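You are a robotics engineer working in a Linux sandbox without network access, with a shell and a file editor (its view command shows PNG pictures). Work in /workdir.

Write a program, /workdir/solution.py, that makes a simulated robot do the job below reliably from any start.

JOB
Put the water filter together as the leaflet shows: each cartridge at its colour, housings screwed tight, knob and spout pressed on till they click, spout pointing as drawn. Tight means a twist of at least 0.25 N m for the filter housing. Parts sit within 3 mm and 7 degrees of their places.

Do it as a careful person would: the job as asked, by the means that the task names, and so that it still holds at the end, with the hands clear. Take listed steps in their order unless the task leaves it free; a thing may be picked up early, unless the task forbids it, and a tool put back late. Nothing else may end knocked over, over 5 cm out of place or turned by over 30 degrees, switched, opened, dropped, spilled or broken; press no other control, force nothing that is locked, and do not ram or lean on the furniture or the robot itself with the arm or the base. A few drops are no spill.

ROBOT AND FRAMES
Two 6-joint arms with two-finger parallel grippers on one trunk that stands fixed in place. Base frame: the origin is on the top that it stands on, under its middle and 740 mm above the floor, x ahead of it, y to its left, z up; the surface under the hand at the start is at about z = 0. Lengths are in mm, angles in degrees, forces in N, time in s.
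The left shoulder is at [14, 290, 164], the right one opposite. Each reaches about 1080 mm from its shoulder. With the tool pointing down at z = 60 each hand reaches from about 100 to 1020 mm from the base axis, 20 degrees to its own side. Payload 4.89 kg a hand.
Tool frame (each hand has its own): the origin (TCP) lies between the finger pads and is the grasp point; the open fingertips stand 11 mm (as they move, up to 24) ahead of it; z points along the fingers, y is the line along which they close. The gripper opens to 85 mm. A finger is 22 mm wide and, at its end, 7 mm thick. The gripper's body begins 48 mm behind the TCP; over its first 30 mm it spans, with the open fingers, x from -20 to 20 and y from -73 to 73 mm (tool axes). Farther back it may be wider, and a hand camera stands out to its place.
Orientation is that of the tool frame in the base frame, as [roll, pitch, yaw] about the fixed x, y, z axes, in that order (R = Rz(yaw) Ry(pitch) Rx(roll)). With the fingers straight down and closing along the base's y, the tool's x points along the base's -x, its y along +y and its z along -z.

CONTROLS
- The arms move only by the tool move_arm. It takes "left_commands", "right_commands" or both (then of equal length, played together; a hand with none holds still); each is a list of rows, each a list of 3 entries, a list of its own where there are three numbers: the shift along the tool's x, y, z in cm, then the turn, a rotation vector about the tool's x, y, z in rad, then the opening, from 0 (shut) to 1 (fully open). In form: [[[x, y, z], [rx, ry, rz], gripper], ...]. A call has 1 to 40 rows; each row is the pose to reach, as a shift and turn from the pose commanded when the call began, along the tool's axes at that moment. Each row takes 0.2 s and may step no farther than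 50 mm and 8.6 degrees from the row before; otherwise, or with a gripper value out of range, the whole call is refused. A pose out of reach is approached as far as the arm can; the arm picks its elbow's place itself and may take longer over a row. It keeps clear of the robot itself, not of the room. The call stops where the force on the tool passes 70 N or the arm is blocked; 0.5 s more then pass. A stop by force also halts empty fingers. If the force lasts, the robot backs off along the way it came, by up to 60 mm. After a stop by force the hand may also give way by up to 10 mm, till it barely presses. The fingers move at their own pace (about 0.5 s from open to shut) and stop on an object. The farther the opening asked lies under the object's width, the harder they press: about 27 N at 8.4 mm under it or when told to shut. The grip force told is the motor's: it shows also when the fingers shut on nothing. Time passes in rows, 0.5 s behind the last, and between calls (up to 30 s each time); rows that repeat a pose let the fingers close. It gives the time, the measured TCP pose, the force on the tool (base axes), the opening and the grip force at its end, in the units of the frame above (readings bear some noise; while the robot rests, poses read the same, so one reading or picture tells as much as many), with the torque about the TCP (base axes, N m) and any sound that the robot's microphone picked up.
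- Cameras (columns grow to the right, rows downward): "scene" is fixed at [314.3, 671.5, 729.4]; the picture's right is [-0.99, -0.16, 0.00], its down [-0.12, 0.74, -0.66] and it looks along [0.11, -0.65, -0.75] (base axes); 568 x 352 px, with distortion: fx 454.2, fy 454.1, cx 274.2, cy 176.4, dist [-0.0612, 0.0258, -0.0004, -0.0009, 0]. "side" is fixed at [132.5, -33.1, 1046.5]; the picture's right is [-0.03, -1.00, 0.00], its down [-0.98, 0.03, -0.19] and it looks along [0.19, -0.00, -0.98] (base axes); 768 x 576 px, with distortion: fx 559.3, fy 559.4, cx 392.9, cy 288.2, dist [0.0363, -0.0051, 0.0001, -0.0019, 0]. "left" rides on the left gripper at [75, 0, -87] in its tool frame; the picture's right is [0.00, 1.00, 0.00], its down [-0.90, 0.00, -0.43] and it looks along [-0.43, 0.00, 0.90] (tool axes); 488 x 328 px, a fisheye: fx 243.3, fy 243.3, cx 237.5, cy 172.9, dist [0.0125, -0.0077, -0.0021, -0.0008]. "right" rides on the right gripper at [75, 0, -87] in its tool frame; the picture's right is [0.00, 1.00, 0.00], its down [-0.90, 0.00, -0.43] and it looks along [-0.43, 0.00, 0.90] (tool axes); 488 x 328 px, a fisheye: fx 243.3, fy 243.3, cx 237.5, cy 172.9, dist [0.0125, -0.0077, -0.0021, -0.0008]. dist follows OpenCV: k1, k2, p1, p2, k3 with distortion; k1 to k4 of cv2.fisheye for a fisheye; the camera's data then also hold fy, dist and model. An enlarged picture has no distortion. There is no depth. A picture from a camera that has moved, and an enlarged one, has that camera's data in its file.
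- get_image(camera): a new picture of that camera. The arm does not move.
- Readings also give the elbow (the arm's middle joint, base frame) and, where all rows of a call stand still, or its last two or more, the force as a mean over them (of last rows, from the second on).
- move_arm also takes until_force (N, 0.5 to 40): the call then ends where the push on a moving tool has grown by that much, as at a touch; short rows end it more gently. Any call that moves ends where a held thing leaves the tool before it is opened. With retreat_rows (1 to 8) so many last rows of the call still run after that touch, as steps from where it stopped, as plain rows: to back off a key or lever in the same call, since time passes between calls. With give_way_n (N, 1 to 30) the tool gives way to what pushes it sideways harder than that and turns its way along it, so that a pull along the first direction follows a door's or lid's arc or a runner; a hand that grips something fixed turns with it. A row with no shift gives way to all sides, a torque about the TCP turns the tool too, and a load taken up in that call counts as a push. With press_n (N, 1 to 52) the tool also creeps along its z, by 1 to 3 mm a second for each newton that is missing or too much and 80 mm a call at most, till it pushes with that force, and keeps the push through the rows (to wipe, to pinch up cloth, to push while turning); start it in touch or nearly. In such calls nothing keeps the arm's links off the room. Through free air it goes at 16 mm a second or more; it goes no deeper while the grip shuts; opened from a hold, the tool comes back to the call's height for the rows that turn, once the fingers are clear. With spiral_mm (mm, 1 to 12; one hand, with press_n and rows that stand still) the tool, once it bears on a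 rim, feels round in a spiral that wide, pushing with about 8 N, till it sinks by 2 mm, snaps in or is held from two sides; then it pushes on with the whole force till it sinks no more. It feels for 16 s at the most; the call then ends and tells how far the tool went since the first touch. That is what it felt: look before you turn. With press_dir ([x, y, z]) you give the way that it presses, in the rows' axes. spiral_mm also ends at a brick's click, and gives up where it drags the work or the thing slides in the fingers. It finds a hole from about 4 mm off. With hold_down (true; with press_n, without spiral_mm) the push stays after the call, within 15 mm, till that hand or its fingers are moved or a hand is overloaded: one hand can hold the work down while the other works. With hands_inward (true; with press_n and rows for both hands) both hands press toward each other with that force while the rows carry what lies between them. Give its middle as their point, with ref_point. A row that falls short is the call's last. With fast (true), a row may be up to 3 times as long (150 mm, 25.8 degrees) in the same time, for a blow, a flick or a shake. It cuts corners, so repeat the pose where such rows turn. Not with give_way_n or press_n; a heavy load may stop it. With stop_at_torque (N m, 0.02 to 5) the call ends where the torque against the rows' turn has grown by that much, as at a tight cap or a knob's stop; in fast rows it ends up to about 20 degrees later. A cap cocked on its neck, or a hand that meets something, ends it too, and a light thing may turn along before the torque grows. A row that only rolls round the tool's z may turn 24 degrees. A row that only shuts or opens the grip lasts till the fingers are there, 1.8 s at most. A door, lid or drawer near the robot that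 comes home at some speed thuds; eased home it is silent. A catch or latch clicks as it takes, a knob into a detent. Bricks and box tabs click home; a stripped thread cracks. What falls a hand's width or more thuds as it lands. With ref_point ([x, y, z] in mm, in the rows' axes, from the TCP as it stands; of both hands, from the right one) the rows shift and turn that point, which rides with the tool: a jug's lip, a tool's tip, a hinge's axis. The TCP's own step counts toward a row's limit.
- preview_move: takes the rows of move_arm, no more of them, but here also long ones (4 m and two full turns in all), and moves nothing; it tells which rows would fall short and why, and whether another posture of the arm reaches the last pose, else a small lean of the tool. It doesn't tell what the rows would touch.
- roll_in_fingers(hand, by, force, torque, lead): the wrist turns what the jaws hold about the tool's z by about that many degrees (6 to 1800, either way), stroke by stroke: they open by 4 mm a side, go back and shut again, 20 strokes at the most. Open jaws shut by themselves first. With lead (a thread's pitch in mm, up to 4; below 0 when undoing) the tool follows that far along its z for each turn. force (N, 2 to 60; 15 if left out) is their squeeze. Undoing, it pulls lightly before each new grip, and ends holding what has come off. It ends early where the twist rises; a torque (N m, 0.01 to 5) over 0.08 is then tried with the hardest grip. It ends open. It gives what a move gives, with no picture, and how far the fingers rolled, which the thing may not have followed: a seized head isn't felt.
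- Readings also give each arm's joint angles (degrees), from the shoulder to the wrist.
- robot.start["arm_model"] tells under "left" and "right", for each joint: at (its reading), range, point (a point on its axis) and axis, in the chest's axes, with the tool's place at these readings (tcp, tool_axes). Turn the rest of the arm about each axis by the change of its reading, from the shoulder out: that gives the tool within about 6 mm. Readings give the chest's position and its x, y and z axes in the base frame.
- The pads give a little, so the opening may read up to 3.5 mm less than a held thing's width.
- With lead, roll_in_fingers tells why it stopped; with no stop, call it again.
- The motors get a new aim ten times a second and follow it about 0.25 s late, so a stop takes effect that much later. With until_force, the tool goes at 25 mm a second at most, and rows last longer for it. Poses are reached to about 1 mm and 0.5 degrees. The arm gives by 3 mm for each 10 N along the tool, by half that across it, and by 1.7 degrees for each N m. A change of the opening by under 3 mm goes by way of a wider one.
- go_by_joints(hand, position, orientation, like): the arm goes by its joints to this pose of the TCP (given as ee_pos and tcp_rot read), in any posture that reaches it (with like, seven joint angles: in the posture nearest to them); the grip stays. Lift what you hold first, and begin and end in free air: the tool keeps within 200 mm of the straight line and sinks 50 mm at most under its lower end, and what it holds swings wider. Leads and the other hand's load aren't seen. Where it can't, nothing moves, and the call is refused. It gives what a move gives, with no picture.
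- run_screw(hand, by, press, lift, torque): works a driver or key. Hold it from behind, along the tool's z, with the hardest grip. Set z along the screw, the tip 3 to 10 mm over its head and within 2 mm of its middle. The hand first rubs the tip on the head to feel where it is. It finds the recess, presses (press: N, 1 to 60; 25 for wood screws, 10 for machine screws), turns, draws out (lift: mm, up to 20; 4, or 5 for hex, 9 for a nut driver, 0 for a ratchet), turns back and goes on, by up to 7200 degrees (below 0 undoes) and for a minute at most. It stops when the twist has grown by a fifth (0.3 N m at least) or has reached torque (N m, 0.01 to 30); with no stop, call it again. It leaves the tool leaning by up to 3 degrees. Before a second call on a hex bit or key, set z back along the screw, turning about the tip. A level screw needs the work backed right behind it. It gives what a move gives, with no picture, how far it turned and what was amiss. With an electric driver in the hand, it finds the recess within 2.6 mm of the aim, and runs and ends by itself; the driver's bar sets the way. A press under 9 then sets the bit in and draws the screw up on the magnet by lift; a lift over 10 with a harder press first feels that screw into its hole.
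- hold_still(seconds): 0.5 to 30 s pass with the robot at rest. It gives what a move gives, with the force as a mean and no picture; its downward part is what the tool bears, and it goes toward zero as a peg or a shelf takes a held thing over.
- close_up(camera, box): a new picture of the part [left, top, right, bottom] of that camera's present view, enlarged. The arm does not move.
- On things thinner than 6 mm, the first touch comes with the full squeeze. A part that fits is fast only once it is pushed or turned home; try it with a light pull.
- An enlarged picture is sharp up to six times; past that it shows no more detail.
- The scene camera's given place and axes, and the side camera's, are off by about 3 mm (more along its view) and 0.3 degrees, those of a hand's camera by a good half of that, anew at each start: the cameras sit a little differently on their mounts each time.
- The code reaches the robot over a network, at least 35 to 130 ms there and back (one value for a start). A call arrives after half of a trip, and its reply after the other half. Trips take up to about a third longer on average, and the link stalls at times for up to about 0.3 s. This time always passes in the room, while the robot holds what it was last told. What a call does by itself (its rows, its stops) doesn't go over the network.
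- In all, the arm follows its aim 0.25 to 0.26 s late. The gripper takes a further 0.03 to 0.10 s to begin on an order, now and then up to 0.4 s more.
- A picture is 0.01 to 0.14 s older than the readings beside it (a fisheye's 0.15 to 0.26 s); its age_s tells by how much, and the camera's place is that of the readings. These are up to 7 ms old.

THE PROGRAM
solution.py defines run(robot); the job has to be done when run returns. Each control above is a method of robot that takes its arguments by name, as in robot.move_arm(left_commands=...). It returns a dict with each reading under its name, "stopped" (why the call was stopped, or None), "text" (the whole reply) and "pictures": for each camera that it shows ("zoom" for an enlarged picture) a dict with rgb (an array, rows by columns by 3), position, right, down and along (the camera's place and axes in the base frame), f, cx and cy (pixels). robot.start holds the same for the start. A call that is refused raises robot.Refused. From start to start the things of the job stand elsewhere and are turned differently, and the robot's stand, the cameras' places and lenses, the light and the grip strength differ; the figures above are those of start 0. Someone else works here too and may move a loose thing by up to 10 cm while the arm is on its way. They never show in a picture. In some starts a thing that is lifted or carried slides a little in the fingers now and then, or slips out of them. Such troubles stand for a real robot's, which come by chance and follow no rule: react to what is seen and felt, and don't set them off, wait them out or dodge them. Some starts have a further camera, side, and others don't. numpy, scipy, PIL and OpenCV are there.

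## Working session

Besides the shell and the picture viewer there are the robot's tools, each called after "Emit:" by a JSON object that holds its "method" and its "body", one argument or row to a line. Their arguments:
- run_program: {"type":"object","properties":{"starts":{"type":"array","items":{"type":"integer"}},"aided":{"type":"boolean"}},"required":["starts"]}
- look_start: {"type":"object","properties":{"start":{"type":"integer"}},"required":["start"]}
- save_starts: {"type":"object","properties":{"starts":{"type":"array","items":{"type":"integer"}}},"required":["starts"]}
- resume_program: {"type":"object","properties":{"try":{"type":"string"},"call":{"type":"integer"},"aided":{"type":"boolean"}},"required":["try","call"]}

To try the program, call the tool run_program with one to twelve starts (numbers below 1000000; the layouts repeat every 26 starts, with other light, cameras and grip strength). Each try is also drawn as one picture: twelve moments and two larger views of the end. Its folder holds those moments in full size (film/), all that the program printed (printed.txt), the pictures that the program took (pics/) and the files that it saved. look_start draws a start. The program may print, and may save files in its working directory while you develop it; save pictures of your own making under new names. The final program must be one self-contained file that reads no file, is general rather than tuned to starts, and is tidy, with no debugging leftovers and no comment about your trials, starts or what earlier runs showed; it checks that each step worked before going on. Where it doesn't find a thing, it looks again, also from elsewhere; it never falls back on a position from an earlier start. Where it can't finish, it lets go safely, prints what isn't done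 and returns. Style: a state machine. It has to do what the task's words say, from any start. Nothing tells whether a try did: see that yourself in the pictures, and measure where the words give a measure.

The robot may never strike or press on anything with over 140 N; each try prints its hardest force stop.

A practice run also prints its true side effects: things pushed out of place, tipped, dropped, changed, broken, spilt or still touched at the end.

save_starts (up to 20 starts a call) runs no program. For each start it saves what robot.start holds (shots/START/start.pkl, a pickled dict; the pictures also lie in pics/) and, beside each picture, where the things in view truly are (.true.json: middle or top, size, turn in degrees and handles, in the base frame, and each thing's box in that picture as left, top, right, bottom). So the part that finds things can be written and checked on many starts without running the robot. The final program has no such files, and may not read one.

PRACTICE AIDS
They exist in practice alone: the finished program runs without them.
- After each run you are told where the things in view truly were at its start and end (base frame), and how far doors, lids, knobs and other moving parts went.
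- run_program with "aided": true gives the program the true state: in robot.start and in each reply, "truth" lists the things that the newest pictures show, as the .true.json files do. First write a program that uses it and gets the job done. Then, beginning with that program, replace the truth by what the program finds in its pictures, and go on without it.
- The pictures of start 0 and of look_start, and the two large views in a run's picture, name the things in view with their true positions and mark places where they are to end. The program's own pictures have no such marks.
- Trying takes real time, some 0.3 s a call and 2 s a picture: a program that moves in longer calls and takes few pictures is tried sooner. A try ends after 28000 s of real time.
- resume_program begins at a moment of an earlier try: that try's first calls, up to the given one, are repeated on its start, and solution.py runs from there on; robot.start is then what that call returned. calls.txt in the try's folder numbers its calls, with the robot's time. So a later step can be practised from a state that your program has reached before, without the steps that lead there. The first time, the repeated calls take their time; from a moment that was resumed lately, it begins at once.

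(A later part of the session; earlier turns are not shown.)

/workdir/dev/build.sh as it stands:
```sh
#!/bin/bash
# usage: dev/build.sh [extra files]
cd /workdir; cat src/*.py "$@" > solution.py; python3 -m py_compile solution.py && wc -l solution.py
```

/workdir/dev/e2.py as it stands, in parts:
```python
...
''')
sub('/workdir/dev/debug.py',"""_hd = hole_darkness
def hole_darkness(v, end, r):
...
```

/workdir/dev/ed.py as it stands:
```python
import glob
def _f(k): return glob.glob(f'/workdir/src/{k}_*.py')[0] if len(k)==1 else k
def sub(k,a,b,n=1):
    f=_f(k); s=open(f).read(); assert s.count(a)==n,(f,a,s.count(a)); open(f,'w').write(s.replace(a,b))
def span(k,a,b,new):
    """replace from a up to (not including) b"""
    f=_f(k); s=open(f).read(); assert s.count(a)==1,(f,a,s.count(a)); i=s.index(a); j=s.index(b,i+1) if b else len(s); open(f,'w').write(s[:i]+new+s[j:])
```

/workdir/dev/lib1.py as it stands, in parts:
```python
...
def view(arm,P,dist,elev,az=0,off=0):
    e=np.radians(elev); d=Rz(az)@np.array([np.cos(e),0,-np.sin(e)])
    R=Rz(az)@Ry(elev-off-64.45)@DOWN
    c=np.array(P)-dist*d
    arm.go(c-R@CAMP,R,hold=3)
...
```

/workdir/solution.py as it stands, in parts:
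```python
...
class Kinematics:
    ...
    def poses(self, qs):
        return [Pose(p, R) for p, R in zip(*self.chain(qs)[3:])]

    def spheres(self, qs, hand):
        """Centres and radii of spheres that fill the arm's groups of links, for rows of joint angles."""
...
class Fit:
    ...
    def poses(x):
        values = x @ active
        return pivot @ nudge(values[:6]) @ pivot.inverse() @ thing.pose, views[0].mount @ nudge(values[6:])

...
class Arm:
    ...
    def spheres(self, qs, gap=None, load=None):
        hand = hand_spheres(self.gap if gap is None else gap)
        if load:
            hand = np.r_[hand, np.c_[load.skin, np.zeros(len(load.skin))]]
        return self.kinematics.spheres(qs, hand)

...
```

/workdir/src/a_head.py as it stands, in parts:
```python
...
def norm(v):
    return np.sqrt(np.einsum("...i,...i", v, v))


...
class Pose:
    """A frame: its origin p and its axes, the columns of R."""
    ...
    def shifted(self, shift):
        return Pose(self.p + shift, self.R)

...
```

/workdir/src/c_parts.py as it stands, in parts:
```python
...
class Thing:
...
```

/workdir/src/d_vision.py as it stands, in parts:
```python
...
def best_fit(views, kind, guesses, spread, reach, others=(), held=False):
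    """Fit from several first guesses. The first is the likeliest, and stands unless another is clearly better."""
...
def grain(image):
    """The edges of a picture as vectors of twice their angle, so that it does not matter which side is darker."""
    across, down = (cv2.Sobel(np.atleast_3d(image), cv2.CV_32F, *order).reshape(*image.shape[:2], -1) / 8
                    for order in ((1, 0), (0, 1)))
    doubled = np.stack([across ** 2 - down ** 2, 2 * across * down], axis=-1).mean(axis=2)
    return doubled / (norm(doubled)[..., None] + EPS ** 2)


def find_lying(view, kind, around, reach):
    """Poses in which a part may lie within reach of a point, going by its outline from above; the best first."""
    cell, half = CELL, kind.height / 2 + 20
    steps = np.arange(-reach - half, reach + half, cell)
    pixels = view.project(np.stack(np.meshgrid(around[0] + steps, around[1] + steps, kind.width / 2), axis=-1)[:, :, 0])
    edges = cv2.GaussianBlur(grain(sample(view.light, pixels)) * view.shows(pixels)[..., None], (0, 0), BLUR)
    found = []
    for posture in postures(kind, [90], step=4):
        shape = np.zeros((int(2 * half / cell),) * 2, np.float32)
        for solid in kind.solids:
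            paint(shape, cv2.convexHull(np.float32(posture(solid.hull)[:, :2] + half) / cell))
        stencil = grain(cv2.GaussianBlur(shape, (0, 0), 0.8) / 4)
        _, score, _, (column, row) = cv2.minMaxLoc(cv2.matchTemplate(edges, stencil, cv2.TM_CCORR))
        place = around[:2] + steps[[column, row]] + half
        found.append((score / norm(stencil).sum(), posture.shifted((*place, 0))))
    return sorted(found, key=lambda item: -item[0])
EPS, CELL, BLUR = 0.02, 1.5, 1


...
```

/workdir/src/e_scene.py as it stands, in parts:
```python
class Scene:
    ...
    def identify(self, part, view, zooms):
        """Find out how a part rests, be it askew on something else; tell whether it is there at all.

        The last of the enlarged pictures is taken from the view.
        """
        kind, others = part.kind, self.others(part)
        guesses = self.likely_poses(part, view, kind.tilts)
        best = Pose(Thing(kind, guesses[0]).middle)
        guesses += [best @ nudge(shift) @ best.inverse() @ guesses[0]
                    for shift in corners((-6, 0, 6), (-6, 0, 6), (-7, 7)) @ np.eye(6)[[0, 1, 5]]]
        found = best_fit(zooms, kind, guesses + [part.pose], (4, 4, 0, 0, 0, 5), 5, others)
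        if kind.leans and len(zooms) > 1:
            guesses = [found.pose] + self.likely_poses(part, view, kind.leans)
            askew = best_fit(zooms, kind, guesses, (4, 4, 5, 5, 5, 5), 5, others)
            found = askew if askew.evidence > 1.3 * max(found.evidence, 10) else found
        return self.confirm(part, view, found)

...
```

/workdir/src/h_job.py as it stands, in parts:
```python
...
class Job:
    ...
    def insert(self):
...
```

View /tmp/m.png

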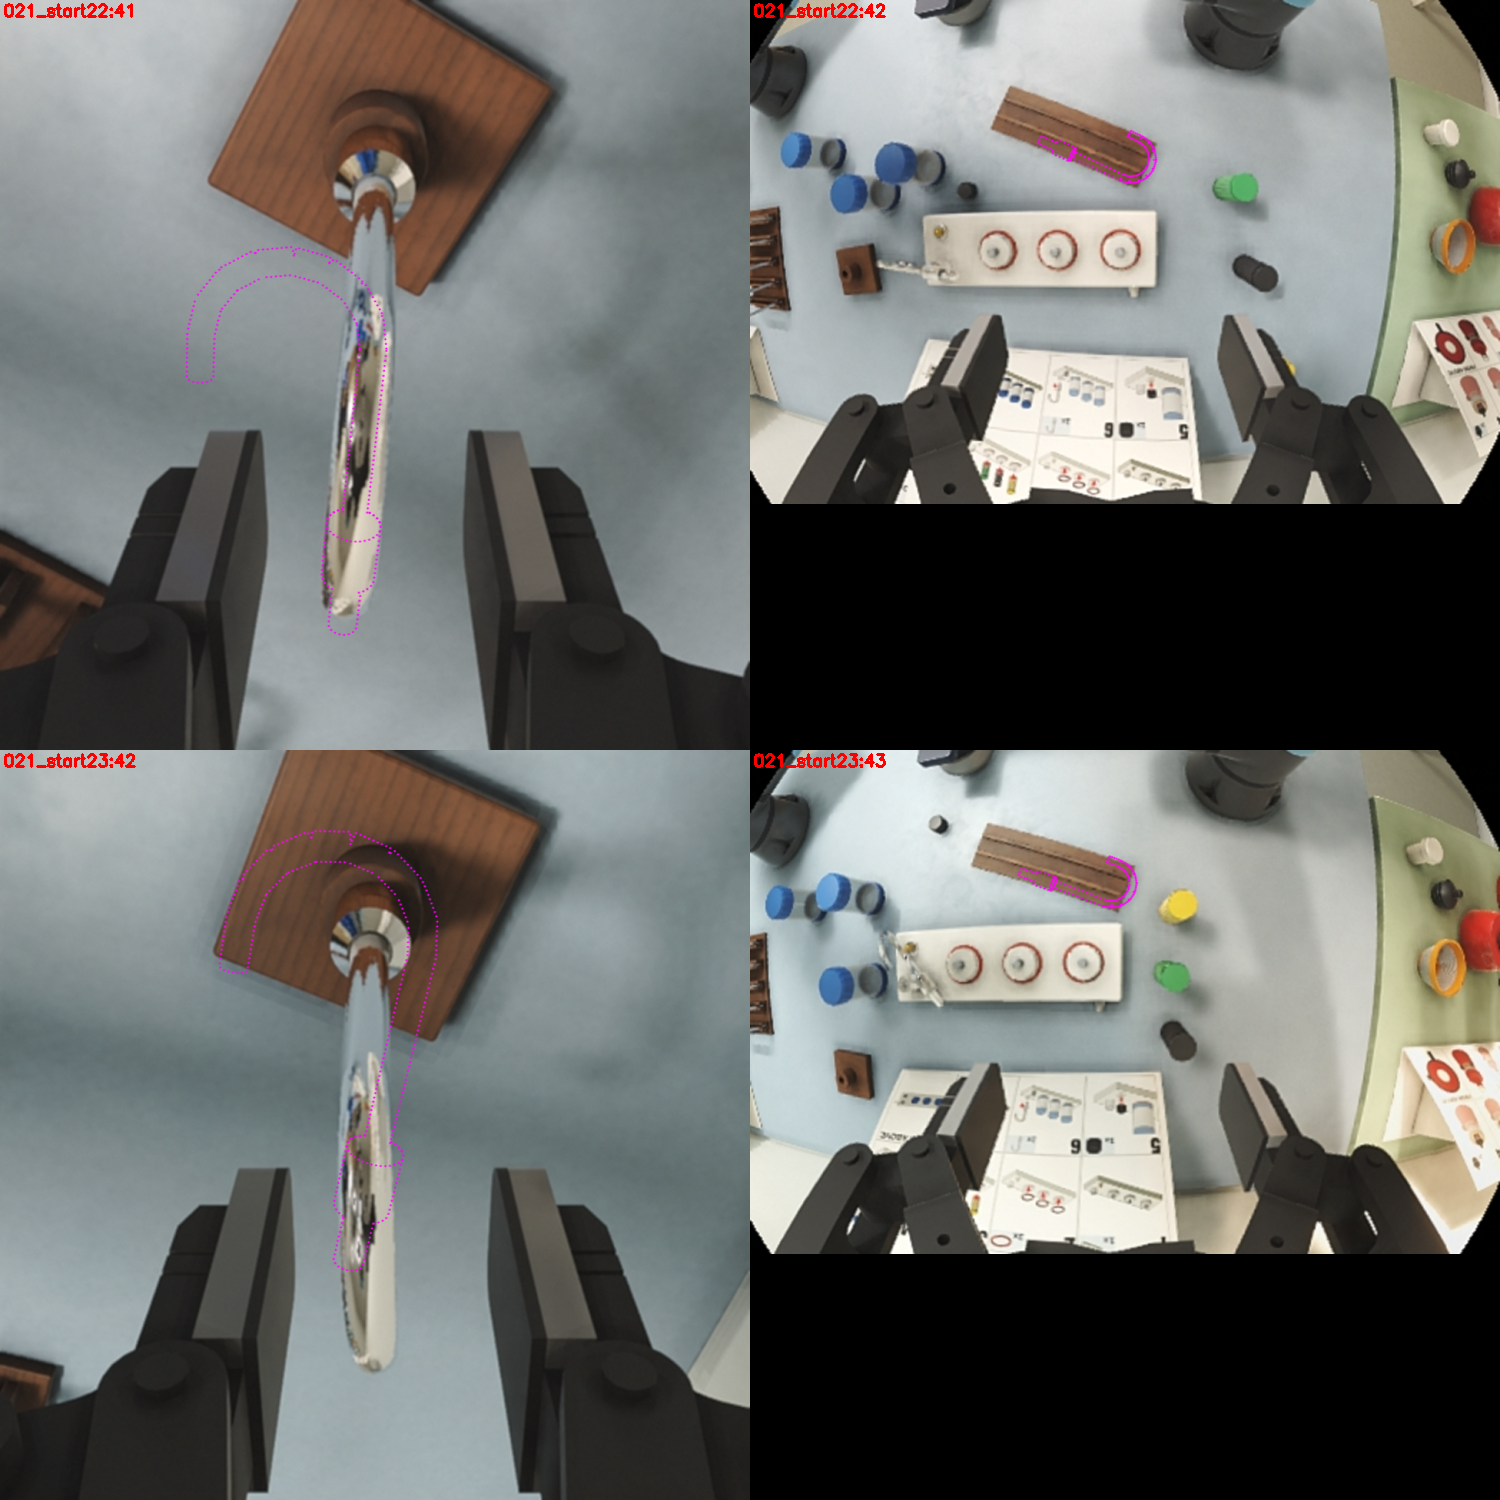

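```bash
cd /workdir/dev; cat > /tmp/e4.py <<'E'
import sys; sys.path.insert(0,'/workdir/dev')
from ed import *
sub('d','EPS, CELL, BLUR = 0.02, 1.5, 1\n','')
sub('d','EPS ** 2','0.02 ** 2'); sub('d','cell, half = CELL,','cell, half = 1.5,'); sub('d','(0, 0), BLUR)','(0, 0), 1)')
sub('d','''        found.append((score / norm(stencil).sum(), posture.shifted((*place, 0))))
    return sorted(found, key=lambda item: -item[0])''','''        found.append((score / norm(stencil).sum(), posture.shifted((*place, 0))))
    return [pose for _, pose in sorted(found, key=lambda item: -item[0])]''')
span('e','        best = Pose(Thing(kind, guesses[0]).middle)','        found = best_fit(zooms','''        if 90 in kind.tilts:
            guesses += find_lying(view, kind, part.middle, 55)[:8]
''')
E
python3 /tmp/e4.py; export OMP_NUM_THREADS=1; (python3 t11.py 021,022 'black|knob' > /tmp/o1 2>&1; cat /tmp/o1); time (python3 plan_test.py 15 16 17 18 19 20 > /tmp/p1 2>&1 & python3 plan_test.py 21 22 23 24 25 0 > /tmp/p2 2>&1; wait); cut -c1-220 /tmp/p1 /tmp/p2
```

```text
021_start19 32 knob False guess off 1851 err 1850.6 tilt 0/90 1s
021_start19 36 knob True guess off 1623 err 1622.7 tilt 90/90 1s
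021_start19 41 knob False guess off 1770 err 1770.1 tilt 0/90 2s
021_start19 57 knob False guess off 1592 err 1591.7 tilt 0/90 2s
021_start25 17 knob False guess off 4 err 4.4 tilt 0/0 1s
021_start25 50 knob False guess off 355 err 355.0 tilt 0/0 1s
021_start25 54 knob False guess off 176 err 176.2 tilt 0/0 1s
021_start26 36 black cartridge True guess off 29 err 5.1 tilt 90/90 1s
021_start26 48 black cartridge True guess off 41 err 9.3 tilt 90/90 1s
022_start33 67 black cartridge False guess off 71 err 70.7 tilt 0/90 1s
39 cases 10 bad; mean time 2.0
15 ++++++++ +++ +++ 24s 490 sR60>0 sR60>0 sR/15/60>0 yL0>0 bL0>0 gR45>0 hR0>0 hR0>30 hR0>30 kR0>30 sR-88>-90
16 ++++++++ +++ +++ 23s 489 sR-45>0 sR-45>0 sR-45>0 yL0>0 bL0>0 gL-180>0 hL0>0 hL0>-30 hL-105>30 kL0>30 sL-83>-90
17 ++++++++ +++ +++ 29s 470 sR-45>0 sR-45>0 sR-45>0 yL0>0 bL0>0 gL30>0 hL0>0 hR0>-30 hR-90>30 kR0>30 sR-80>-90
18 ++++++++ +++ +++ 29s 493 sR-60>0 sR-60>0 sR75>0 yL0>0 bL0>0 gR120>0 hR0>0 hR0>-30 hR-75>-30 kR/15/30>-45 sR-60>-90
19 ++++++++ +++ +++ 23s 491 sR-60>0 sR-60>0 sR75>0 yL0>0 bL60>0 gL0>0 hL0>0 hL0>-30 hR0>-30 kR0>30 sR-73>-90
20 ++++++++ +++ +++ 21s 494 sR60>0 sR60>0 sR60>0 yL0>0 bL0>0 gL0>0 hL0>0 hR0>-30 hR-90>-30 kR-45>30 sR-79>-90
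21 ++++++++ +++ +++ 20s 532 sR60>0 sR60>0 sR60>0 yR45>0 bL0>0 gL0>0 hL0>0 hR-75>30 hR0>-30 kL-105>30 sR-68>-90
22 ++++++++ +++ +++ 20s 477 sR45>0 sR45>0 sR45>0 yL0>0 bL0>0 gL0>0 hL-30>0 hL-90>30 hR0>30 kR0>30 sR-59>-90
23 ++++++++ +++ +++ 28s 470 sR45>0 sR45>0 sR45>0 yR0>0 bL0>0 gL0>0 hR0>0 hR0>-30 hR-105>-30 kR30>30 sR-70>-90
24 ++++++++ +++ +++ 19s 502 sR60>0 sR60>0 sR60>0 yL45>0 bL0>0 gR135>0 hR0>0 hR0>30 hR0>-30 kR-45>30 sR-67>-90
25 ++++++++ +++ +++ 22s 565 sR75>0 sR75>0 sR90>0 yL0>0 bL0>0 gR45>0 hR0>0 hR0>-30 hL-150>-30 kL-150>30 sR-86>-90
0 ++++++++ +++ +++ 20s 465 sR-45>0 sR-45>0 sR-45>0 yL0>0 bL0>0 gL-15>0 hR0>0 hR0>30 hR30>-30 kR0>30 sR-60>-90
real	2m29.902s
user	4m5.708s
sys	0m0.766s
```

```bash
cd /workdir
dev/build.sh dev/debug.py; python3 -c "import ast;ast.parse(open('solution.py').read())"
```

```text
2009 solution.py
```

Emit:
{"method": "run_program", "body": {
  "starts": [15,16,17,18,19,20,21,22,23,24,25,0],
  "aided": true
}}

```text
start 15: the program ran to its end; ended at 631 s after 273 calls; force stops 0; side effects: none; picture: runs/023_start15/film.png
truly, at the start (base frame, mm): filter seal middle [158.0, 151.0, 20.0], turned 83.0 degrees; sediment cartridge middle [307.0, 507.0, 45.0], turned -122.0 degrees; filter seal middle [149.0, 77.0, 20.0], turned 83.0 degrees; carbon cartridge middle [401.0, 351.0, 45.0], turned 36.0 degrees; filter seal middle [140.0, 2.0, 20.0], turned 83.0 degrees; mineral cartridge middle [224.0, 413.0, 45.0], turned -103.0 degrees; filter housing middle [208.0, -211.0, 59.0], turned -96.0 degrees; filter housing middle [322.0, -278.0, 59.0], turned -31.0 degrees; filter housing middle [347.0, -125.0, 59.0], turned 136.0 degrees; filter spout middle [508.0, -210.0, 101.0], turned -88.0 degrees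; filter tap knob middle [221.0, -133.0, 12.0], turned 64.0 degrees; water filter leaflet middle [557.0, 180.0, 133.0], turned -91.0 degrees; spout holder middle [507.0, -181.0, 23.0], turned -113.0 degrees; tall plate hoop middle [406.0, -480.0, 64.0], turned -90.0 degrees; tall plate hoop middle [364.0, -480.0, 64.0], turned -90.0 degrees; tall plate hoop middle [322.0, -480.0, 64.0], turned -90.0 degrees
truly, at the end (base frame, mm): filter seal middle [305.0, 165.0, 33.0], turned 172.0 degrees; sediment cartridge middle [305.0, 250.0, 92.0], turned -122.0 degrees; filter seal middle [305.0, 249.0, 33.0], turned 172.0 degrees; carbon cartridge middle [305.0, 164.0, 92.0], turned 35.0 degrees; filter seal middle [303.0, 79.0, 33.0], turned -157.0 degrees; mineral cartridge middle [305.0, 80.0, 92.0], turned -147.0 degrees; filter housing middle [304.0, 80.0, 93.0], turned -75.0 degrees; filter housing middle [305.0, 250.0, 93.0], turned -39.0 degrees; filter housing middle [305.0, 165.0, 93.0], turned 96.0 degrees; filter spout middle [327.0, -36.0, 114.0], turned -91.0 degrees; filter tap knob middle [276.0, -8.0, 47.0], turned 48.0 degrees
The water filter is assembled.
t 630.9 real 1403 calls 273

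start 16: the program ran to its end; ended at 673 s after 287 calls; force stops 0; side effects: none; picture: runs/023_start16/film.png
truly, at the start (base frame, mm): filter seal middle [132.0, 214.0, 20.0], turned 110.0 degrees; sediment cartridge middle [331.0, 383.0, 45.0], turned 134.0 degrees; filter seal middle [158.0, 144.0, 20.0], turned 110.0 degrees; carbon cartridge middle [305.0, 304.0, 45.0], turned -119.0 degrees; filter seal middle [184.0, 73.0, 20.0], turned 110.0 degrees; mineral cartridge middle [253.0, 382.0, 45.0], turned 87.0 degrees; filter housing middle [85.0, -162.0, 59.0], turned 158.0 degrees; filter housing middle [164.0, -262.0, 59.0], turned 53.0 degrees; filter housing middle [185.0, -141.0, 59.0], turned 125.0 degrees; filter spout middle [458.0, -159.0, 101.0], turned -83.0 degrees; filter tap knob middle [197.0, -57.0, 12.0], turned 56.0 degrees; water filter leaflet middle [518.0, 181.0, 133.0], turned -84.0 degrees; spout holder middle [454.0, -130.0, 23.0], turned -108.0 degrees; water filter base middle [313.0, 80.0, 32.0], turned -90.0 degrees; tall plate hoop middle [406.0, -530.0, 64.0], turned -90.0 degrees; tall plate hoop middle [364.0, -530.0, 64.0], turned -90.0 degrees
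truly, at the end (base frame, mm): filter seal middle [301.0, 30.0, 33.0], turned 7.0 degrees; sediment cartridge middle [300.0, 201.0, 92.0], turned 134.0 degrees; filter seal middle [300.0, 116.0, 33.0], turned 171.0 degrees; carbon cartridge middle [301.0, 116.0, 92.0], turned -148.0 degrees; filter seal middle [299.0, 201.0, 33.0], turned 149.0 degrees; mineral cartridge middle [301.0, 30.0, 92.0], turned 73.0 degrees; filter housing middle [300.0, 116.0, 93.0], turned 124.0 degrees; filter housing middle [301.0, 31.0, 93.0], turned 79.0 degrees; filter housing middle [299.0, 201.0, 93.0], turned 119.0 degrees; filter spout middle [326.0, -85.0, 114.0], turned -89.0 degrees; filter tap knob middle [273.0, -58.0, 47.0], turned 177.0 degrees
The water filter is assembled.
t 673.0 real 1506 calls 287

start 17: the program ran to its end; ended at 633 s after 265 calls; force stops 0; side effects: none; picture: runs/023_start17/film.png
truly, at the start (base frame, mm): filter seal middle [146.0, 119.0, 20.0], turned 117.0 degrees; sediment cartridge middle [339.0, 352.0, 45.0], turned 95.0 degrees; filter seal middle [180.0, 52.0, 20.0], turned 117.0 degrees; carbon cartridge middle [444.0, 362.0, 45.0], turned 69.0 degrees; filter seal middle [214.0, -15.0, 20.0], turned 117.0 degrees; mineral cartridge middle [178.0, 241.0, 45.0], turned -74.0 degrees; filter housing middle [185.0, -207.0, 59.0], turned -89.0 degrees; filter housing middle [307.0, -306.0, 59.0], turned -20.0 degrees; filter housing middle [401.0, -180.0, 59.0], turned -167.0 degrees; filter spout middle [545.0, -235.0, 101.0], turned -80.0 degrees; filter tap knob middle [197.0, -118.0, 12.0], turned -18.0 degrees; water filter leaflet middle [607.0, 160.0, 133.0], turned -90.0 degrees; tall plate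 hoop middle [456.0, -530.0, 64.0], turned -90.0 degrees; tall plate hoop middle [414.0, -530.0, 64.0], turned -90.0 degrees; tall plate hoop middle [372.0, -530.0, 64.0], turned -90.0 degrees; water filter base middle [363.0, 80.0, 32.0], turned -90.0 degrees
truly, at the end (base frame, mm): filter seal middle [351.0, 28.0, 33.0], turned 162.0 degrees; sediment cartridge middle [352.0, 198.0, 92.0], turned 98.0 degrees; filter seal middle [351.0, 197.0, 33.0], turned 162.0 degrees; carbon cartridge middle [352.0, 113.0, 92.0], turned 69.0 degrees; filter seal middle [351.0, 113.0, 33.0], turned 177.0 degrees; mineral cartridge middle [353.0, 28.0, 92.0], turned -101.0 degrees; filter housing middle [351.0, 198.0, 93.0], turned -94.0 degrees; filter housing middle [352.0, 113.0, 93.0], turned 76.0 degrees; filter housing middle [352.0, 28.0, 93.0], turned -173.0 degrees; filter spout middle [377.0, -87.0, 114.0], turned -90.0 degrees; filter tap knob middle [325.0, -60.0, 47.0], turned -32.0 degrees
The water filter is assembled.
t 633.0 real 1393 calls 265

start 18: the program ran to its end; ended at 973 s after 382 calls; force stops 0; side effects: none; picture: runs/023_start18/film.png
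truly, at the start (base frame, mm): filter seal middle [210.0, 159.0, 20.0], turned 102.0 degrees; sediment cartridge middle [286.0, 337.0, 45.0], turned 21.0 degrees; filter seal middle [226.0, 86.0, 20.0], turned 102.0 degrees; carbon cartridge middle [436.0, 324.0, 45.0], turned -54.0 degrees; filter seal middle [241.0, 12.0, 20.0], turned 102.0 degrees; mineral cartridge middle [192.0, 363.0, 45.0], turned -47.0 degrees; filter housing middle [153.0, -172.0, 59.0], turned 42.0 degrees; filter housing middle [334.0, -280.0, 59.0], turned 167.0 degrees; filter housing middle [312.0, -180.0, 59.0], turned 55.0 degrees; filter spout middle [445.0, -268.0, 101.0], turned -60.0 degrees; filter tap knob middle [74.0, 24.0, 12.0], turned -71.0 degrees; water filter leaflet middle [615.0, 19.0, 133.0], turned -92.0 degrees; spout holder middle [431.0, -242.0, 23.0], turned -85.0 degrees; water filter base middle [363.0, 80.0, 32.0], turned -90.0 degrees; tall plate hoop middle [456.0, -530.0, 64.0], turned -90.0 degrees; tall plate hoop middle [414.0, -530.0, 64.0], turned -90.0 degrees
truly, at the end (base frame, mm): filter seal middle [353.0, 30.0, 33.0], turned 162.0 degrees; sediment cartridge middle [355.0, 199.0, 92.0], turned 15.0 degrees; filter seal middle [354.0, 199.0, 33.0], turned 172.0 degrees; carbon cartridge middle [354.0, 115.0, 92.0], turned -54.0 degrees; filter seal middle [354.0, 114.0, 33.0], turned 176.0 degrees; mineral cartridge middle [354.0, 29.0, 92.0], turned -168.0 degrees; filter housing middle [353.0, 29.0, 93.0], turned 0.0 degrees; filter housing middle [354.0, 199.0, 93.0], turned -130.0 degrees; filter housing middle [354.0, 114.0, 93.0], turned 11.0 degrees; filter spout middle [445.0, -268.0, 101.0], turned -60.0 degrees; filter tap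 knob middle [74.0, 24.0, 12.0], turned -71.0 degrees
aim: the knob is not where it was seen
shove: no hand can reach the knob
inspect: the knob is not where it seemed to be
shove: no hand can reach the knob
shove: no hand can reach the knob
shove: no hand can reach the knob
shove: no hand can reach the knob
shove: no hand can reach the knob
shove: no hand can reach the knob
shove: no hand can reach the knob
shove: no hand can reach the knob
shove: no hand can reach the knob
inspect: the knob is not where it seemed to be
Not done: the knob at (138, -28) on the base.
Not done: the spout at (138, 24) on the base.
t 972.6 real 2011 calls 382

start 19: the program ran to its end; ended at 1000 s after 407 calls; force stops 0; side effects: none; picture: runs/023_start19/film.png
truly, at the start (base frame, mm): filter seal middle [232.0, 135.0, 20.0], turned 93.0 degrees; sediment cartridge middle [307.0, 421.0, 45.0], turned 29.0 degrees; filter seal middle [236.0, 60.0, 20.0], turned 93.0 degrees; carbon cartridge middle [583.0, 330.0, 45.0], turned 77.0 degrees; filter seal middle [241.0, -15.0, 20.0], turned 93.0 degrees; mineral cartridge middle [310.0, 313.0, 45.0], turned -97.0 degrees; filter housing middle [114.0, -57.0, 59.0], turned 94.0 degrees; filter housing middle [269.0, -247.0, 59.0], turned 19.0 degrees; filter housing middle [301.0, -138.0, 59.0], turned 97.0 degrees; filter spout middle [451.0, -284.0, 101.0], turned -73.0 degrees; filter tap knob middle [123.0, 137.0, 12.0], turned -147.0 degrees; water filter leaflet middle [556.0, 54.0, 133.0], turned -92.0 degrees; spout holder middle [443.0, -256.0, 23.0], turned -98.0 degrees; water filter base middle [363.0, 80.0, 32.0], turned -90.0 degrees; tall plate hoop middle [456.0, -530.0, 64.0], turned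 -90.0 degrees; tall plate hoop middle [414.0, -530.0, 64.0], turned -90.0 degrees
truly, at the end (base frame, mm): filter seal middle [352.0, 199.0, 33.0], turned 18.0 degrees; sediment cartridge middle [353.0, 200.0, 92.0], turned 12.0 degrees; filter seal middle [353.0, 115.0, 33.0], turned 169.0 degrees; carbon cartridge middle [353.0, 115.0, 92.0], turned 32.0 degrees; filter seal middle [353.0, 29.0, 33.0], turned 147.0 degrees; mineral cartridge middle [354.0, 29.0, 92.0], turned -98.0 degrees; filter housing middle [353.0, 200.0, 93.0], turned 88.0 degrees; filter housing middle [353.0, 30.0, 93.0], turned 58.0 degrees; filter housing middle [353.0, 115.0, 93.0], turned 150.0 degrees; filter spout middle [407.0, -39.0, 23.0], turned -171.0 degrees; filter tap knob middle [326.0, -59.0, 47.0], turned -146.0 degrees
align: the spout is not to be made out in the fingers
align: the spout is not to be made out in the fingers
align: the spout is not to be made out in the fingers
align: the spout is not to be made out in the fingers
align: the spout is not to be made out in the fingers
carry: the spout slipped out of the fingers
aim: the spout is not where it was seen
inspect: the spout is not where it seemed to be
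aim: the spout is not where it was seen
aim: the spout is not where it was seen
choose: no hand can reach the spout
choose: no hand can reach the spout
choose: no hand can reach the spout
Not done: the spout at (138, 24) on the base.
t 1000.3 real 2164 calls 407

start 20: the program ran to its end; ended at 631 s after 263 calls; force stops 0; side effects: none; picture: runs/023_start20/film.png
truly, at the start (base frame, mm): filter seal middle [282.0, 294.0, 20.0], turned 78.0 degrees; sediment cartridge middle [327.0, 555.0, 45.0], turned -16.0 degrees; filter seal middle [266.0, 221.0, 20.0], turned 78.0 degrees; carbon cartridge middle [432.0, 431.0, 45.0], turned -87.0 degrees; filter seal middle [250.0, 147.0, 20.0], turned 78.0 degrees; mineral cartridge middle [314.0, 439.0, 45.0], turned -115.0 degrees; filter housing middle [306.0, -63.0, 59.0], turned 134.0 degrees; filter housing middle [298.0, -187.0, 59.0], turned 27.0 degrees; filter housing middle [444.0, -93.0, 59.0], turned 60.0 degrees; filter spout middle [601.0, -131.0, 101.0], turned -79.0 degrees; filter tap knob middle [293.0, 67.0, 12.0], turned -5.0 degrees; spout holder middle [595.0, -103.0, 23.0], turned -104.0 degrees; water filter base middle [413.0, 180.0, 32.0], turned -90.0 degrees; water filter leaflet middle [669.0, 200.0, 133.0], turned -90.0 degrees; seal board middle [266.0, 221.0, 9.0], turned -102.0 degrees
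truly, at the end (base frame, mm): filter seal middle [404.0, 130.0, 33.0], turned 12.0 degrees; sediment cartridge middle [401.0, 300.0, 92.0], turned -31.0 degrees; filter seal middle [402.0, 215.0, 33.0], turned 169.0 degrees; carbon cartridge middle [402.0, 216.0, 92.0], turned -87.0 degrees; filter seal middle [402.0, 300.0, 33.0], turned 14.0 degrees; mineral cartridge middle [404.0, 131.0, 92.0], turned -115.0 degrees; filter housing middle [402.0, 300.0, 93.0], turned 168.0 degrees; filter housing middle [403.0, 215.0, 93.0], turned 48.0 degrees; filter housing middle [403.0, 130.0, 93.0], turned 66.0 degrees; filter spout middle [428.0, 15.0, 114.0], turned -91.0 degrees; filter tap knob middle [376.0, 42.0, 47.0], turned -47.0 degrees
The water filter is assembled.
t 631.1 real 1393 calls 263

start 21: the program ran to its end; ended at 643 s after 263 calls; force stops 0; side effects: none; picture: runs/023_start21/film.png
truly, at the start (base frame, mm): filter seal middle [180.0, 241.0, 20.0], turned 81.0 degrees; sediment cartridge middle [232.0, 433.0, 45.0], turned 13.0 degrees; filter seal middle [169.0, 167.0, 20.0], turned 81.0 degrees; carbon cartridge middle [431.0, 393.0, 45.0], turned 137.0 degrees; filter seal middle [157.0, 92.0, 20.0], turned 81.0 degrees; mineral cartridge middle [369.0, 311.0, 45.0], turned -32.0 degrees; filter housing middle [111.0, -162.0, 59.0], turned 49.0 degrees; filter housing middle [304.0, -267.0, 59.0], turned 78.0 degrees; filter housing middle [315.0, -161.0, 59.0], turned 77.0 degrees; filter spout middle [477.0, -215.0, 101.0], turned -68.0 degrees; filter tap knob middle [78.0, 59.0, 12.0], turned -43.0 degrees; water filter leaflet middle [537.0, 103.0, 133.0], turned -85.0 degrees; spout holder middle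 [466.0, -188.0, 23.0], turned -93.0 degrees; water filter base middle [313.0, 80.0, 32.0], turned -90.0 degrees
truly, at the end (base frame, mm): filter seal middle [303.0, 30.0, 33.0], turned 3.0 degrees; sediment cartridge middle [302.0, 200.0, 92.0], turned -32.0 degrees; filter seal middle [303.0, 115.0, 33.0], turned 157.0 degrees; carbon cartridge middle [303.0, 114.0, 92.0], turned 138.0 degrees; filter seal middle [302.0, 199.0, 33.0], turned 22.0 degrees; mineral cartridge middle [304.0, 29.0, 92.0], turned -47.0 degrees; filter housing middle [302.0, 199.0, 93.0], turned 97.0 degrees; filter housing middle [303.0, 114.0, 93.0], turned 99.0 degrees; filter housing middle [303.0, 29.0, 93.0], turned 84.0 degrees; filter spout middle [329.0, -87.0, 114.0], turned -89.0 degrees; filter tap knob middle [276.0, -59.0, 47.0], turned 92.0 degrees
The water filter is assembled.
t 643.0 real 1422 calls 263

start 22: the program ran to its end; ended at 589 s after 251 calls; force stops 0; side effects: none; picture: runs/023_start22/film.png
truly, at the start (base frame, mm): filter seal middle [273.0, 250.0, 20.0], turned 67.0 degrees; sediment cartridge middle [570.0, 481.0, 45.0], turned 176.0 degrees; filter seal middle [244.0, 182.0, 20.0], turned 67.0 degrees; carbon cartridge middle [433.0, 436.0, 45.0], turned 121.0 degrees; filter seal middle [214.0, 113.0, 20.0], turned 67.0 degrees; mineral cartridge middle [318.0, 402.0, 45.0], turned -136.0 degrees; filter housing middle [314.0, -124.0, 59.0], turned -27.0 degrees; filter housing middle [236.0, -243.0, 59.0], turned 30.0 degrees; filter housing middle [281.0, -40.0, 59.0], turned 90.0 degrees; filter spout middle [454.0, -217.0, 101.0], turned -59.0 degrees; filter tap knob middle [320.0, 28.0, 12.0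], turned -94.0 degrees; spout holder middle [439.0, -192.0, 23.0], turned -84.0 degrees; water filter leaflet middle [662.0, 141.0, 133.0], turned -93.0 degrees; water filter base middle [413.0, 130.0, 32.0], turned -90.0 degrees; seal board middle [244.0, 182.0, 9.0], turned -113.0 degrees; tall plate hoop middle [506.0, -480.0, 64.0], turned -90.0 degrees
truly, at the end (base frame, mm): filter seal middle [403.0, 80.0, 33.0], turned 22.0 degrees; sediment cartridge middle [404.0, 250.0, 92.0], turned 176.0 degrees; filter seal middle [404.0, 163.0, 33.0], turned 22.0 degrees; carbon cartridge middle [405.0, 165.0, 92.0], turned 122.0 degrees; filter seal middle [404.0, 250.0, 33.0], turned 21.0 degrees; mineral cartridge middle [404.0, 80.0, 92.0], turned -151.0 degrees; filter housing middle [404.0, 164.0, 93.0], turned 82.0 degrees; filter housing middle [404.0, 79.0, 93.0], turned -10.0 degrees; filter housing middle [404.0, 249.0, 93.0], turned 112.0 degrees; filter spout middle [428.0, -36.0, 114.0], turned -90.0 degrees; filter tap knob middle [376.0, -9.0, 47.0], turned -64.0 degrees
The water filter is assembled.
t 589.4 real 1289 calls 251

start 23: the program ran to its end; ended at 640 s after 267 calls; force stops 0; side effects: none; picture: runs/023_start23/film.png
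truly, at the start (base frame, mm): filter seal middle [238.0, 219.0, 20.0], turned 71.0 degrees; sediment cartridge middle [282.0, 321.0, 45.0], turned -89.0 degrees; filter seal middle [213.0, 148.0, 20.0], turned 71.0 degrees; carbon cartridge middle [457.0, 325.0, 45.0], turned 60.0 degrees; filter seal middle [189.0, 77.0, 20.0], turned 71.0 degrees; mineral cartridge middle [370.0, 313.0, 45.0], turned -87.0 degrees; filter housing middle [240.0, -159.0, 59.0], turned -158.0 degrees; filter housing middle [236.0, -293.0, 59.0], turned -16.0 degrees; filter housing middle [374.0, -154.0, 59.0], turned -90.0 degrees; filter spout middle [549.0, -250.0, 101.0], turned -70.0 degrees; filter tap knob middle [136.0, -30.0, 12.0], turned -100.0 degrees; spout holder middle [540.0, -223.0, 23.0], turned -95.0 degrees; water filter leaflet middle [616.0, 101.0, 133.0], turned -89.0 degrees; water filter base middle [363.0, 80.0, 32.0], turned -90.0 degrees; tall plate hoop middle [456.0, -530.0, 64.0], turned -90.0 degrees
truly, at the end (base frame, mm): filter seal middle [353.0, 28.0, 33.0], turned 26.0 degrees; sediment cartridge middle [355.0, 199.0, 92.0], turned -104.0 degrees; filter seal middle [353.0, 114.0, 33.0], turned 161.0 degrees; carbon cartridge middle [354.0, 115.0, 92.0], turned 60.0 degrees; filter seal middle [354.0, 200.0, 33.0], turned 26.0 degrees; mineral cartridge middle [353.0, 30.0, 92.0], turned -103.0 degrees; filter housing middle [354.0, 199.0, 93.0], turned -167.0 degrees; filter housing middle [353.0, 29.0, 93.0], turned 5.0 degrees; filter housing middle [354.0, 114.0, 93.0], turned -127.0 degrees; filter spout middle [376.0, -86.0, 114.0], turned -91.0 degrees; filter tap knob middle [324.0, -59.0, 47.0], turned -101.0 degrees
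The water filter is assembled.
t 639.9 real 1396 calls 267

start 24: the program ran to its end; ended at 986 s after 426 calls; force stops 0; side effects: none; picture: runs/023_start24/film.png
truly, at the start (base frame, mm): filter seal middle [225.0, 344.0, 20.0], turned 81.0 degrees; sediment cartridge middle [404.0, 465.0, 45.0], turned -134.0 degrees; filter seal middle [213.0, 270.0, 20.0], turned 81.0 degrees; carbon cartridge middle [397.0, 398.0, 45.0], turned 154.0 degrees; filter seal middle [201.0, 196.0, 20.0], turned 81.0 degrees; mineral cartridge middle [209.0, 428.0, 45.0], turned 4.0 degrees; filter housing middle [119.0, -81.0, 59.0], turned 109.0 degrees; filter housing middle [365.0, -147.0, 59.0], turned 96.0 degrees; filter housing middle [297.0, -46.0, 59.0], turned 85.0 degrees; filter spout middle [528.0, -114.0, 101.0], turned -67.0 degrees; filter tap knob middle [208.0, 116.0, 12.0], turned -151.0 degrees; spout holder middle [516.0, -87.0, 23.0], turned -92.0 degrees; water filter leaflet middle [608.0, 231.0, 133.0], turned -91.0 degrees; water filter base middle [363.0, 180.0, 32.0], turned -90.0 degrees; seal board middle [213.0, 270.0, 9.0], turned -99.0 degrees
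truly, at the end (base frame, mm): filter seal middle [354.0, 129.0, 33.0], turned 21.0 degrees; sediment cartridge middle [355.0, 298.0, 92.0], turned -165.0 degrees; filter seal middle [353.0, 213.0, 33.0], turned 2.0 degrees; carbon cartridge middle [354.0, 214.0, 92.0], turned 151.0 degrees; filter seal middle [354.0, 298.0, 33.0], turned 11.0 degrees; mineral cartridge middle [354.0, 128.0, 92.0], turned -131.0 degrees; filter housing middle [354.0, 298.0, 93.0], turned 96.0 degrees; filter housing middle [354.0, 128.0, 93.0], turned 117.0 degrees; filter housing middle [354.0, 213.0, 93.0], turned 48.0 degrees; filter spout middle [317.0, -50.0, 23.0], turned 174.0 degrees; filter tap knob middle [325.0, 40.0, 47.0], turned 164.0 degrees
check: the spout is not to be seen on its seat
aim: the spout is not where it was seen
aim: the spout is not where it was seen
aim: the spout is not where it was seen
aim: the spout is not where it was seen
aim: the spout is not where it was seen
choose: no hand can reach the spout
choose: no hand can reach the spout
choose: no hand can reach the spout
choose: no hand can reach the spout
choose: no hand can reach the spout
choose: no hand can reach the spout
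choose: no hand can reach the spout
Not done: the spout at (138, 24) on the base.
t 986.0 real 2015 calls 426

start 25: the program ran to its end; ended at 663 s after 284 calls; force stops 0; side effects: none; picture: runs/023_start25/film.png
truly, at the start (base frame, mm): filter seal middle [129.0, 298.0, 20.0], turned 96.0 degrees; sediment cartridge middle [322.0, 464.0, 45.0], turned 167.0 degrees; filter seal middle [137.0, 223.0, 20.0], turned 96.0 degrees; carbon cartridge middle [413.0, 238.0, 45.0], turned 115.0 degrees; filter seal middle [145.0, 149.0, 20.0], turned 96.0 degrees; mineral cartridge middle [219.0, 398.0, 45.0], turned 64.0 degrees; filter housing middle [4.0, 92.0, 59.0], turned -10.0 degrees; filter housing middle [178.0, -138.0, 59.0], turned -60.0 degrees; filter housing middle [199.0, -3.0, 59.0], turned 118.0 degrees; filter spout middle [286.0, -213.0, 101.0], turned -86.0 degrees; filter tap knob middle [127.0, 0.0, 12.0], turned 102.0 degrees; water filter leaflet middle [559.0, 190.0, 133.0], turned -91.0 degrees; water filter base middle [313.0, 180.0, 32.0], turned -90.0 degrees
truly, at the end (base frame, mm): filter seal middle [302.0, 128.0, 33.0], turned 5.0 degrees; sediment cartridge middle [301.0, 298.0, 92.0], turned 168.0 degrees; filter seal middle [302.0, 213.0, 33.0], turned 22.0 degrees; carbon cartridge middle [302.0, 214.0, 92.0], turned 115.0 degrees; filter seal middle [301.0, 299.0, 33.0], turned 21.0 degrees; mineral cartridge middle [302.0, 128.0, 92.0], turned 19.0 degrees; filter housing middle [302.0, 129.0, 93.0], turned 103.0 degrees; filter housing middle [301.0, 299.0, 93.0], turned -72.0 degrees; filter housing middle [301.0, 214.0, 93.0], turned 135.0 degrees; filter spout middle [328.0,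 13.0, 114.0], turned -88.0 degrees; filter tap knob middle [275.0, 40.0, 47.0], turned -78.0 degrees
The water filter is assembled.
t 662.9 real 1464 calls 284

start 0: the program ran to its end; ended at 686 s after 309 calls; force stops 0; side effects: none; picture: runs/023_start0/film.png
truly, at the start (base frame, mm): filter seal middle [230.0, 134.0, 20.0], turned 110.0 degrees; sediment cartridge middle [355.0, 342.0, 45.0], turned 109.0 degrees; filter seal middle [256.0, 64.0, 20.0], turned 110.0 degrees; carbon cartridge middle [513.0, 152.0, 45.0], turned 80.0 degrees; filter seal middle [281.0, -7.0, 20.0], turned 110.0 degrees; mineral cartridge middle [368.0, 237.0, 45.0], turned -97.0 degrees; filter housing middle [257.0, -235.0, 59.0], turned 13.0 degrees; filter housing middle [266.0, -335.0, 59.0], turned -7.0 degrees; filter housing middle [368.0, -203.0, 59.0], turned -31.0 degrees; filter spout middle [448.0, -347.0, 101.0], turned -60.0 degrees; filter tap knob middle [292.0, -147.0, 12.0], turned -73.0 degrees; water filter leaflet middle [661.0, 55.0, 133.0], turned -91.0 degrees; spout holder middle [433.0, -322.0, 23.0], turned -85.0 degrees; water filter base middle [413.0, 30.0, 32.0], turned -90.0 degrees; tall plate hoop middle [506.0, -580.0, 64.0], turned -90.0 degrees; tall plate hoop middle [464.0, -580.0, 64.0], turned -90.0 degrees
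truly, at the end (base frame, mm): filter seal middle [402.0, 149.0, 33.0], turned 155.0 degrees; sediment cartridge middle [403.0, 149.0, 92.0], turned 109.0 degrees; filter seal middle [403.0, 64.0, 33.0], turned 154.0 degrees; carbon cartridge middle [403.0, 64.0, 92.0], turned -25.0 degrees; filter seal middle [403.0, -21.0, 33.0], turned 169.0 degrees; mineral cartridge middle [404.0, -21.0, 92.0], turned -82.0 degrees; filter housing middle [403.0, 64.0, 93.0], turned 35.0 degrees; filter housing middle [404.0, -21.0, 93.0], turned -1.0 degrees; filter housing middle [403.0, 149.0, 93.0], turned -43.0 degrees; filter spout middle [427.0, -136.0, 114.0], turned -91.0 degrees; filter tap knob middle [376.0, -109.0, 47.0], turned -58.0 degrees
grasp: the black cartridge slipped out of the fingers
The water filter is assembled.
t 685.6 real 1541 calls 309
```

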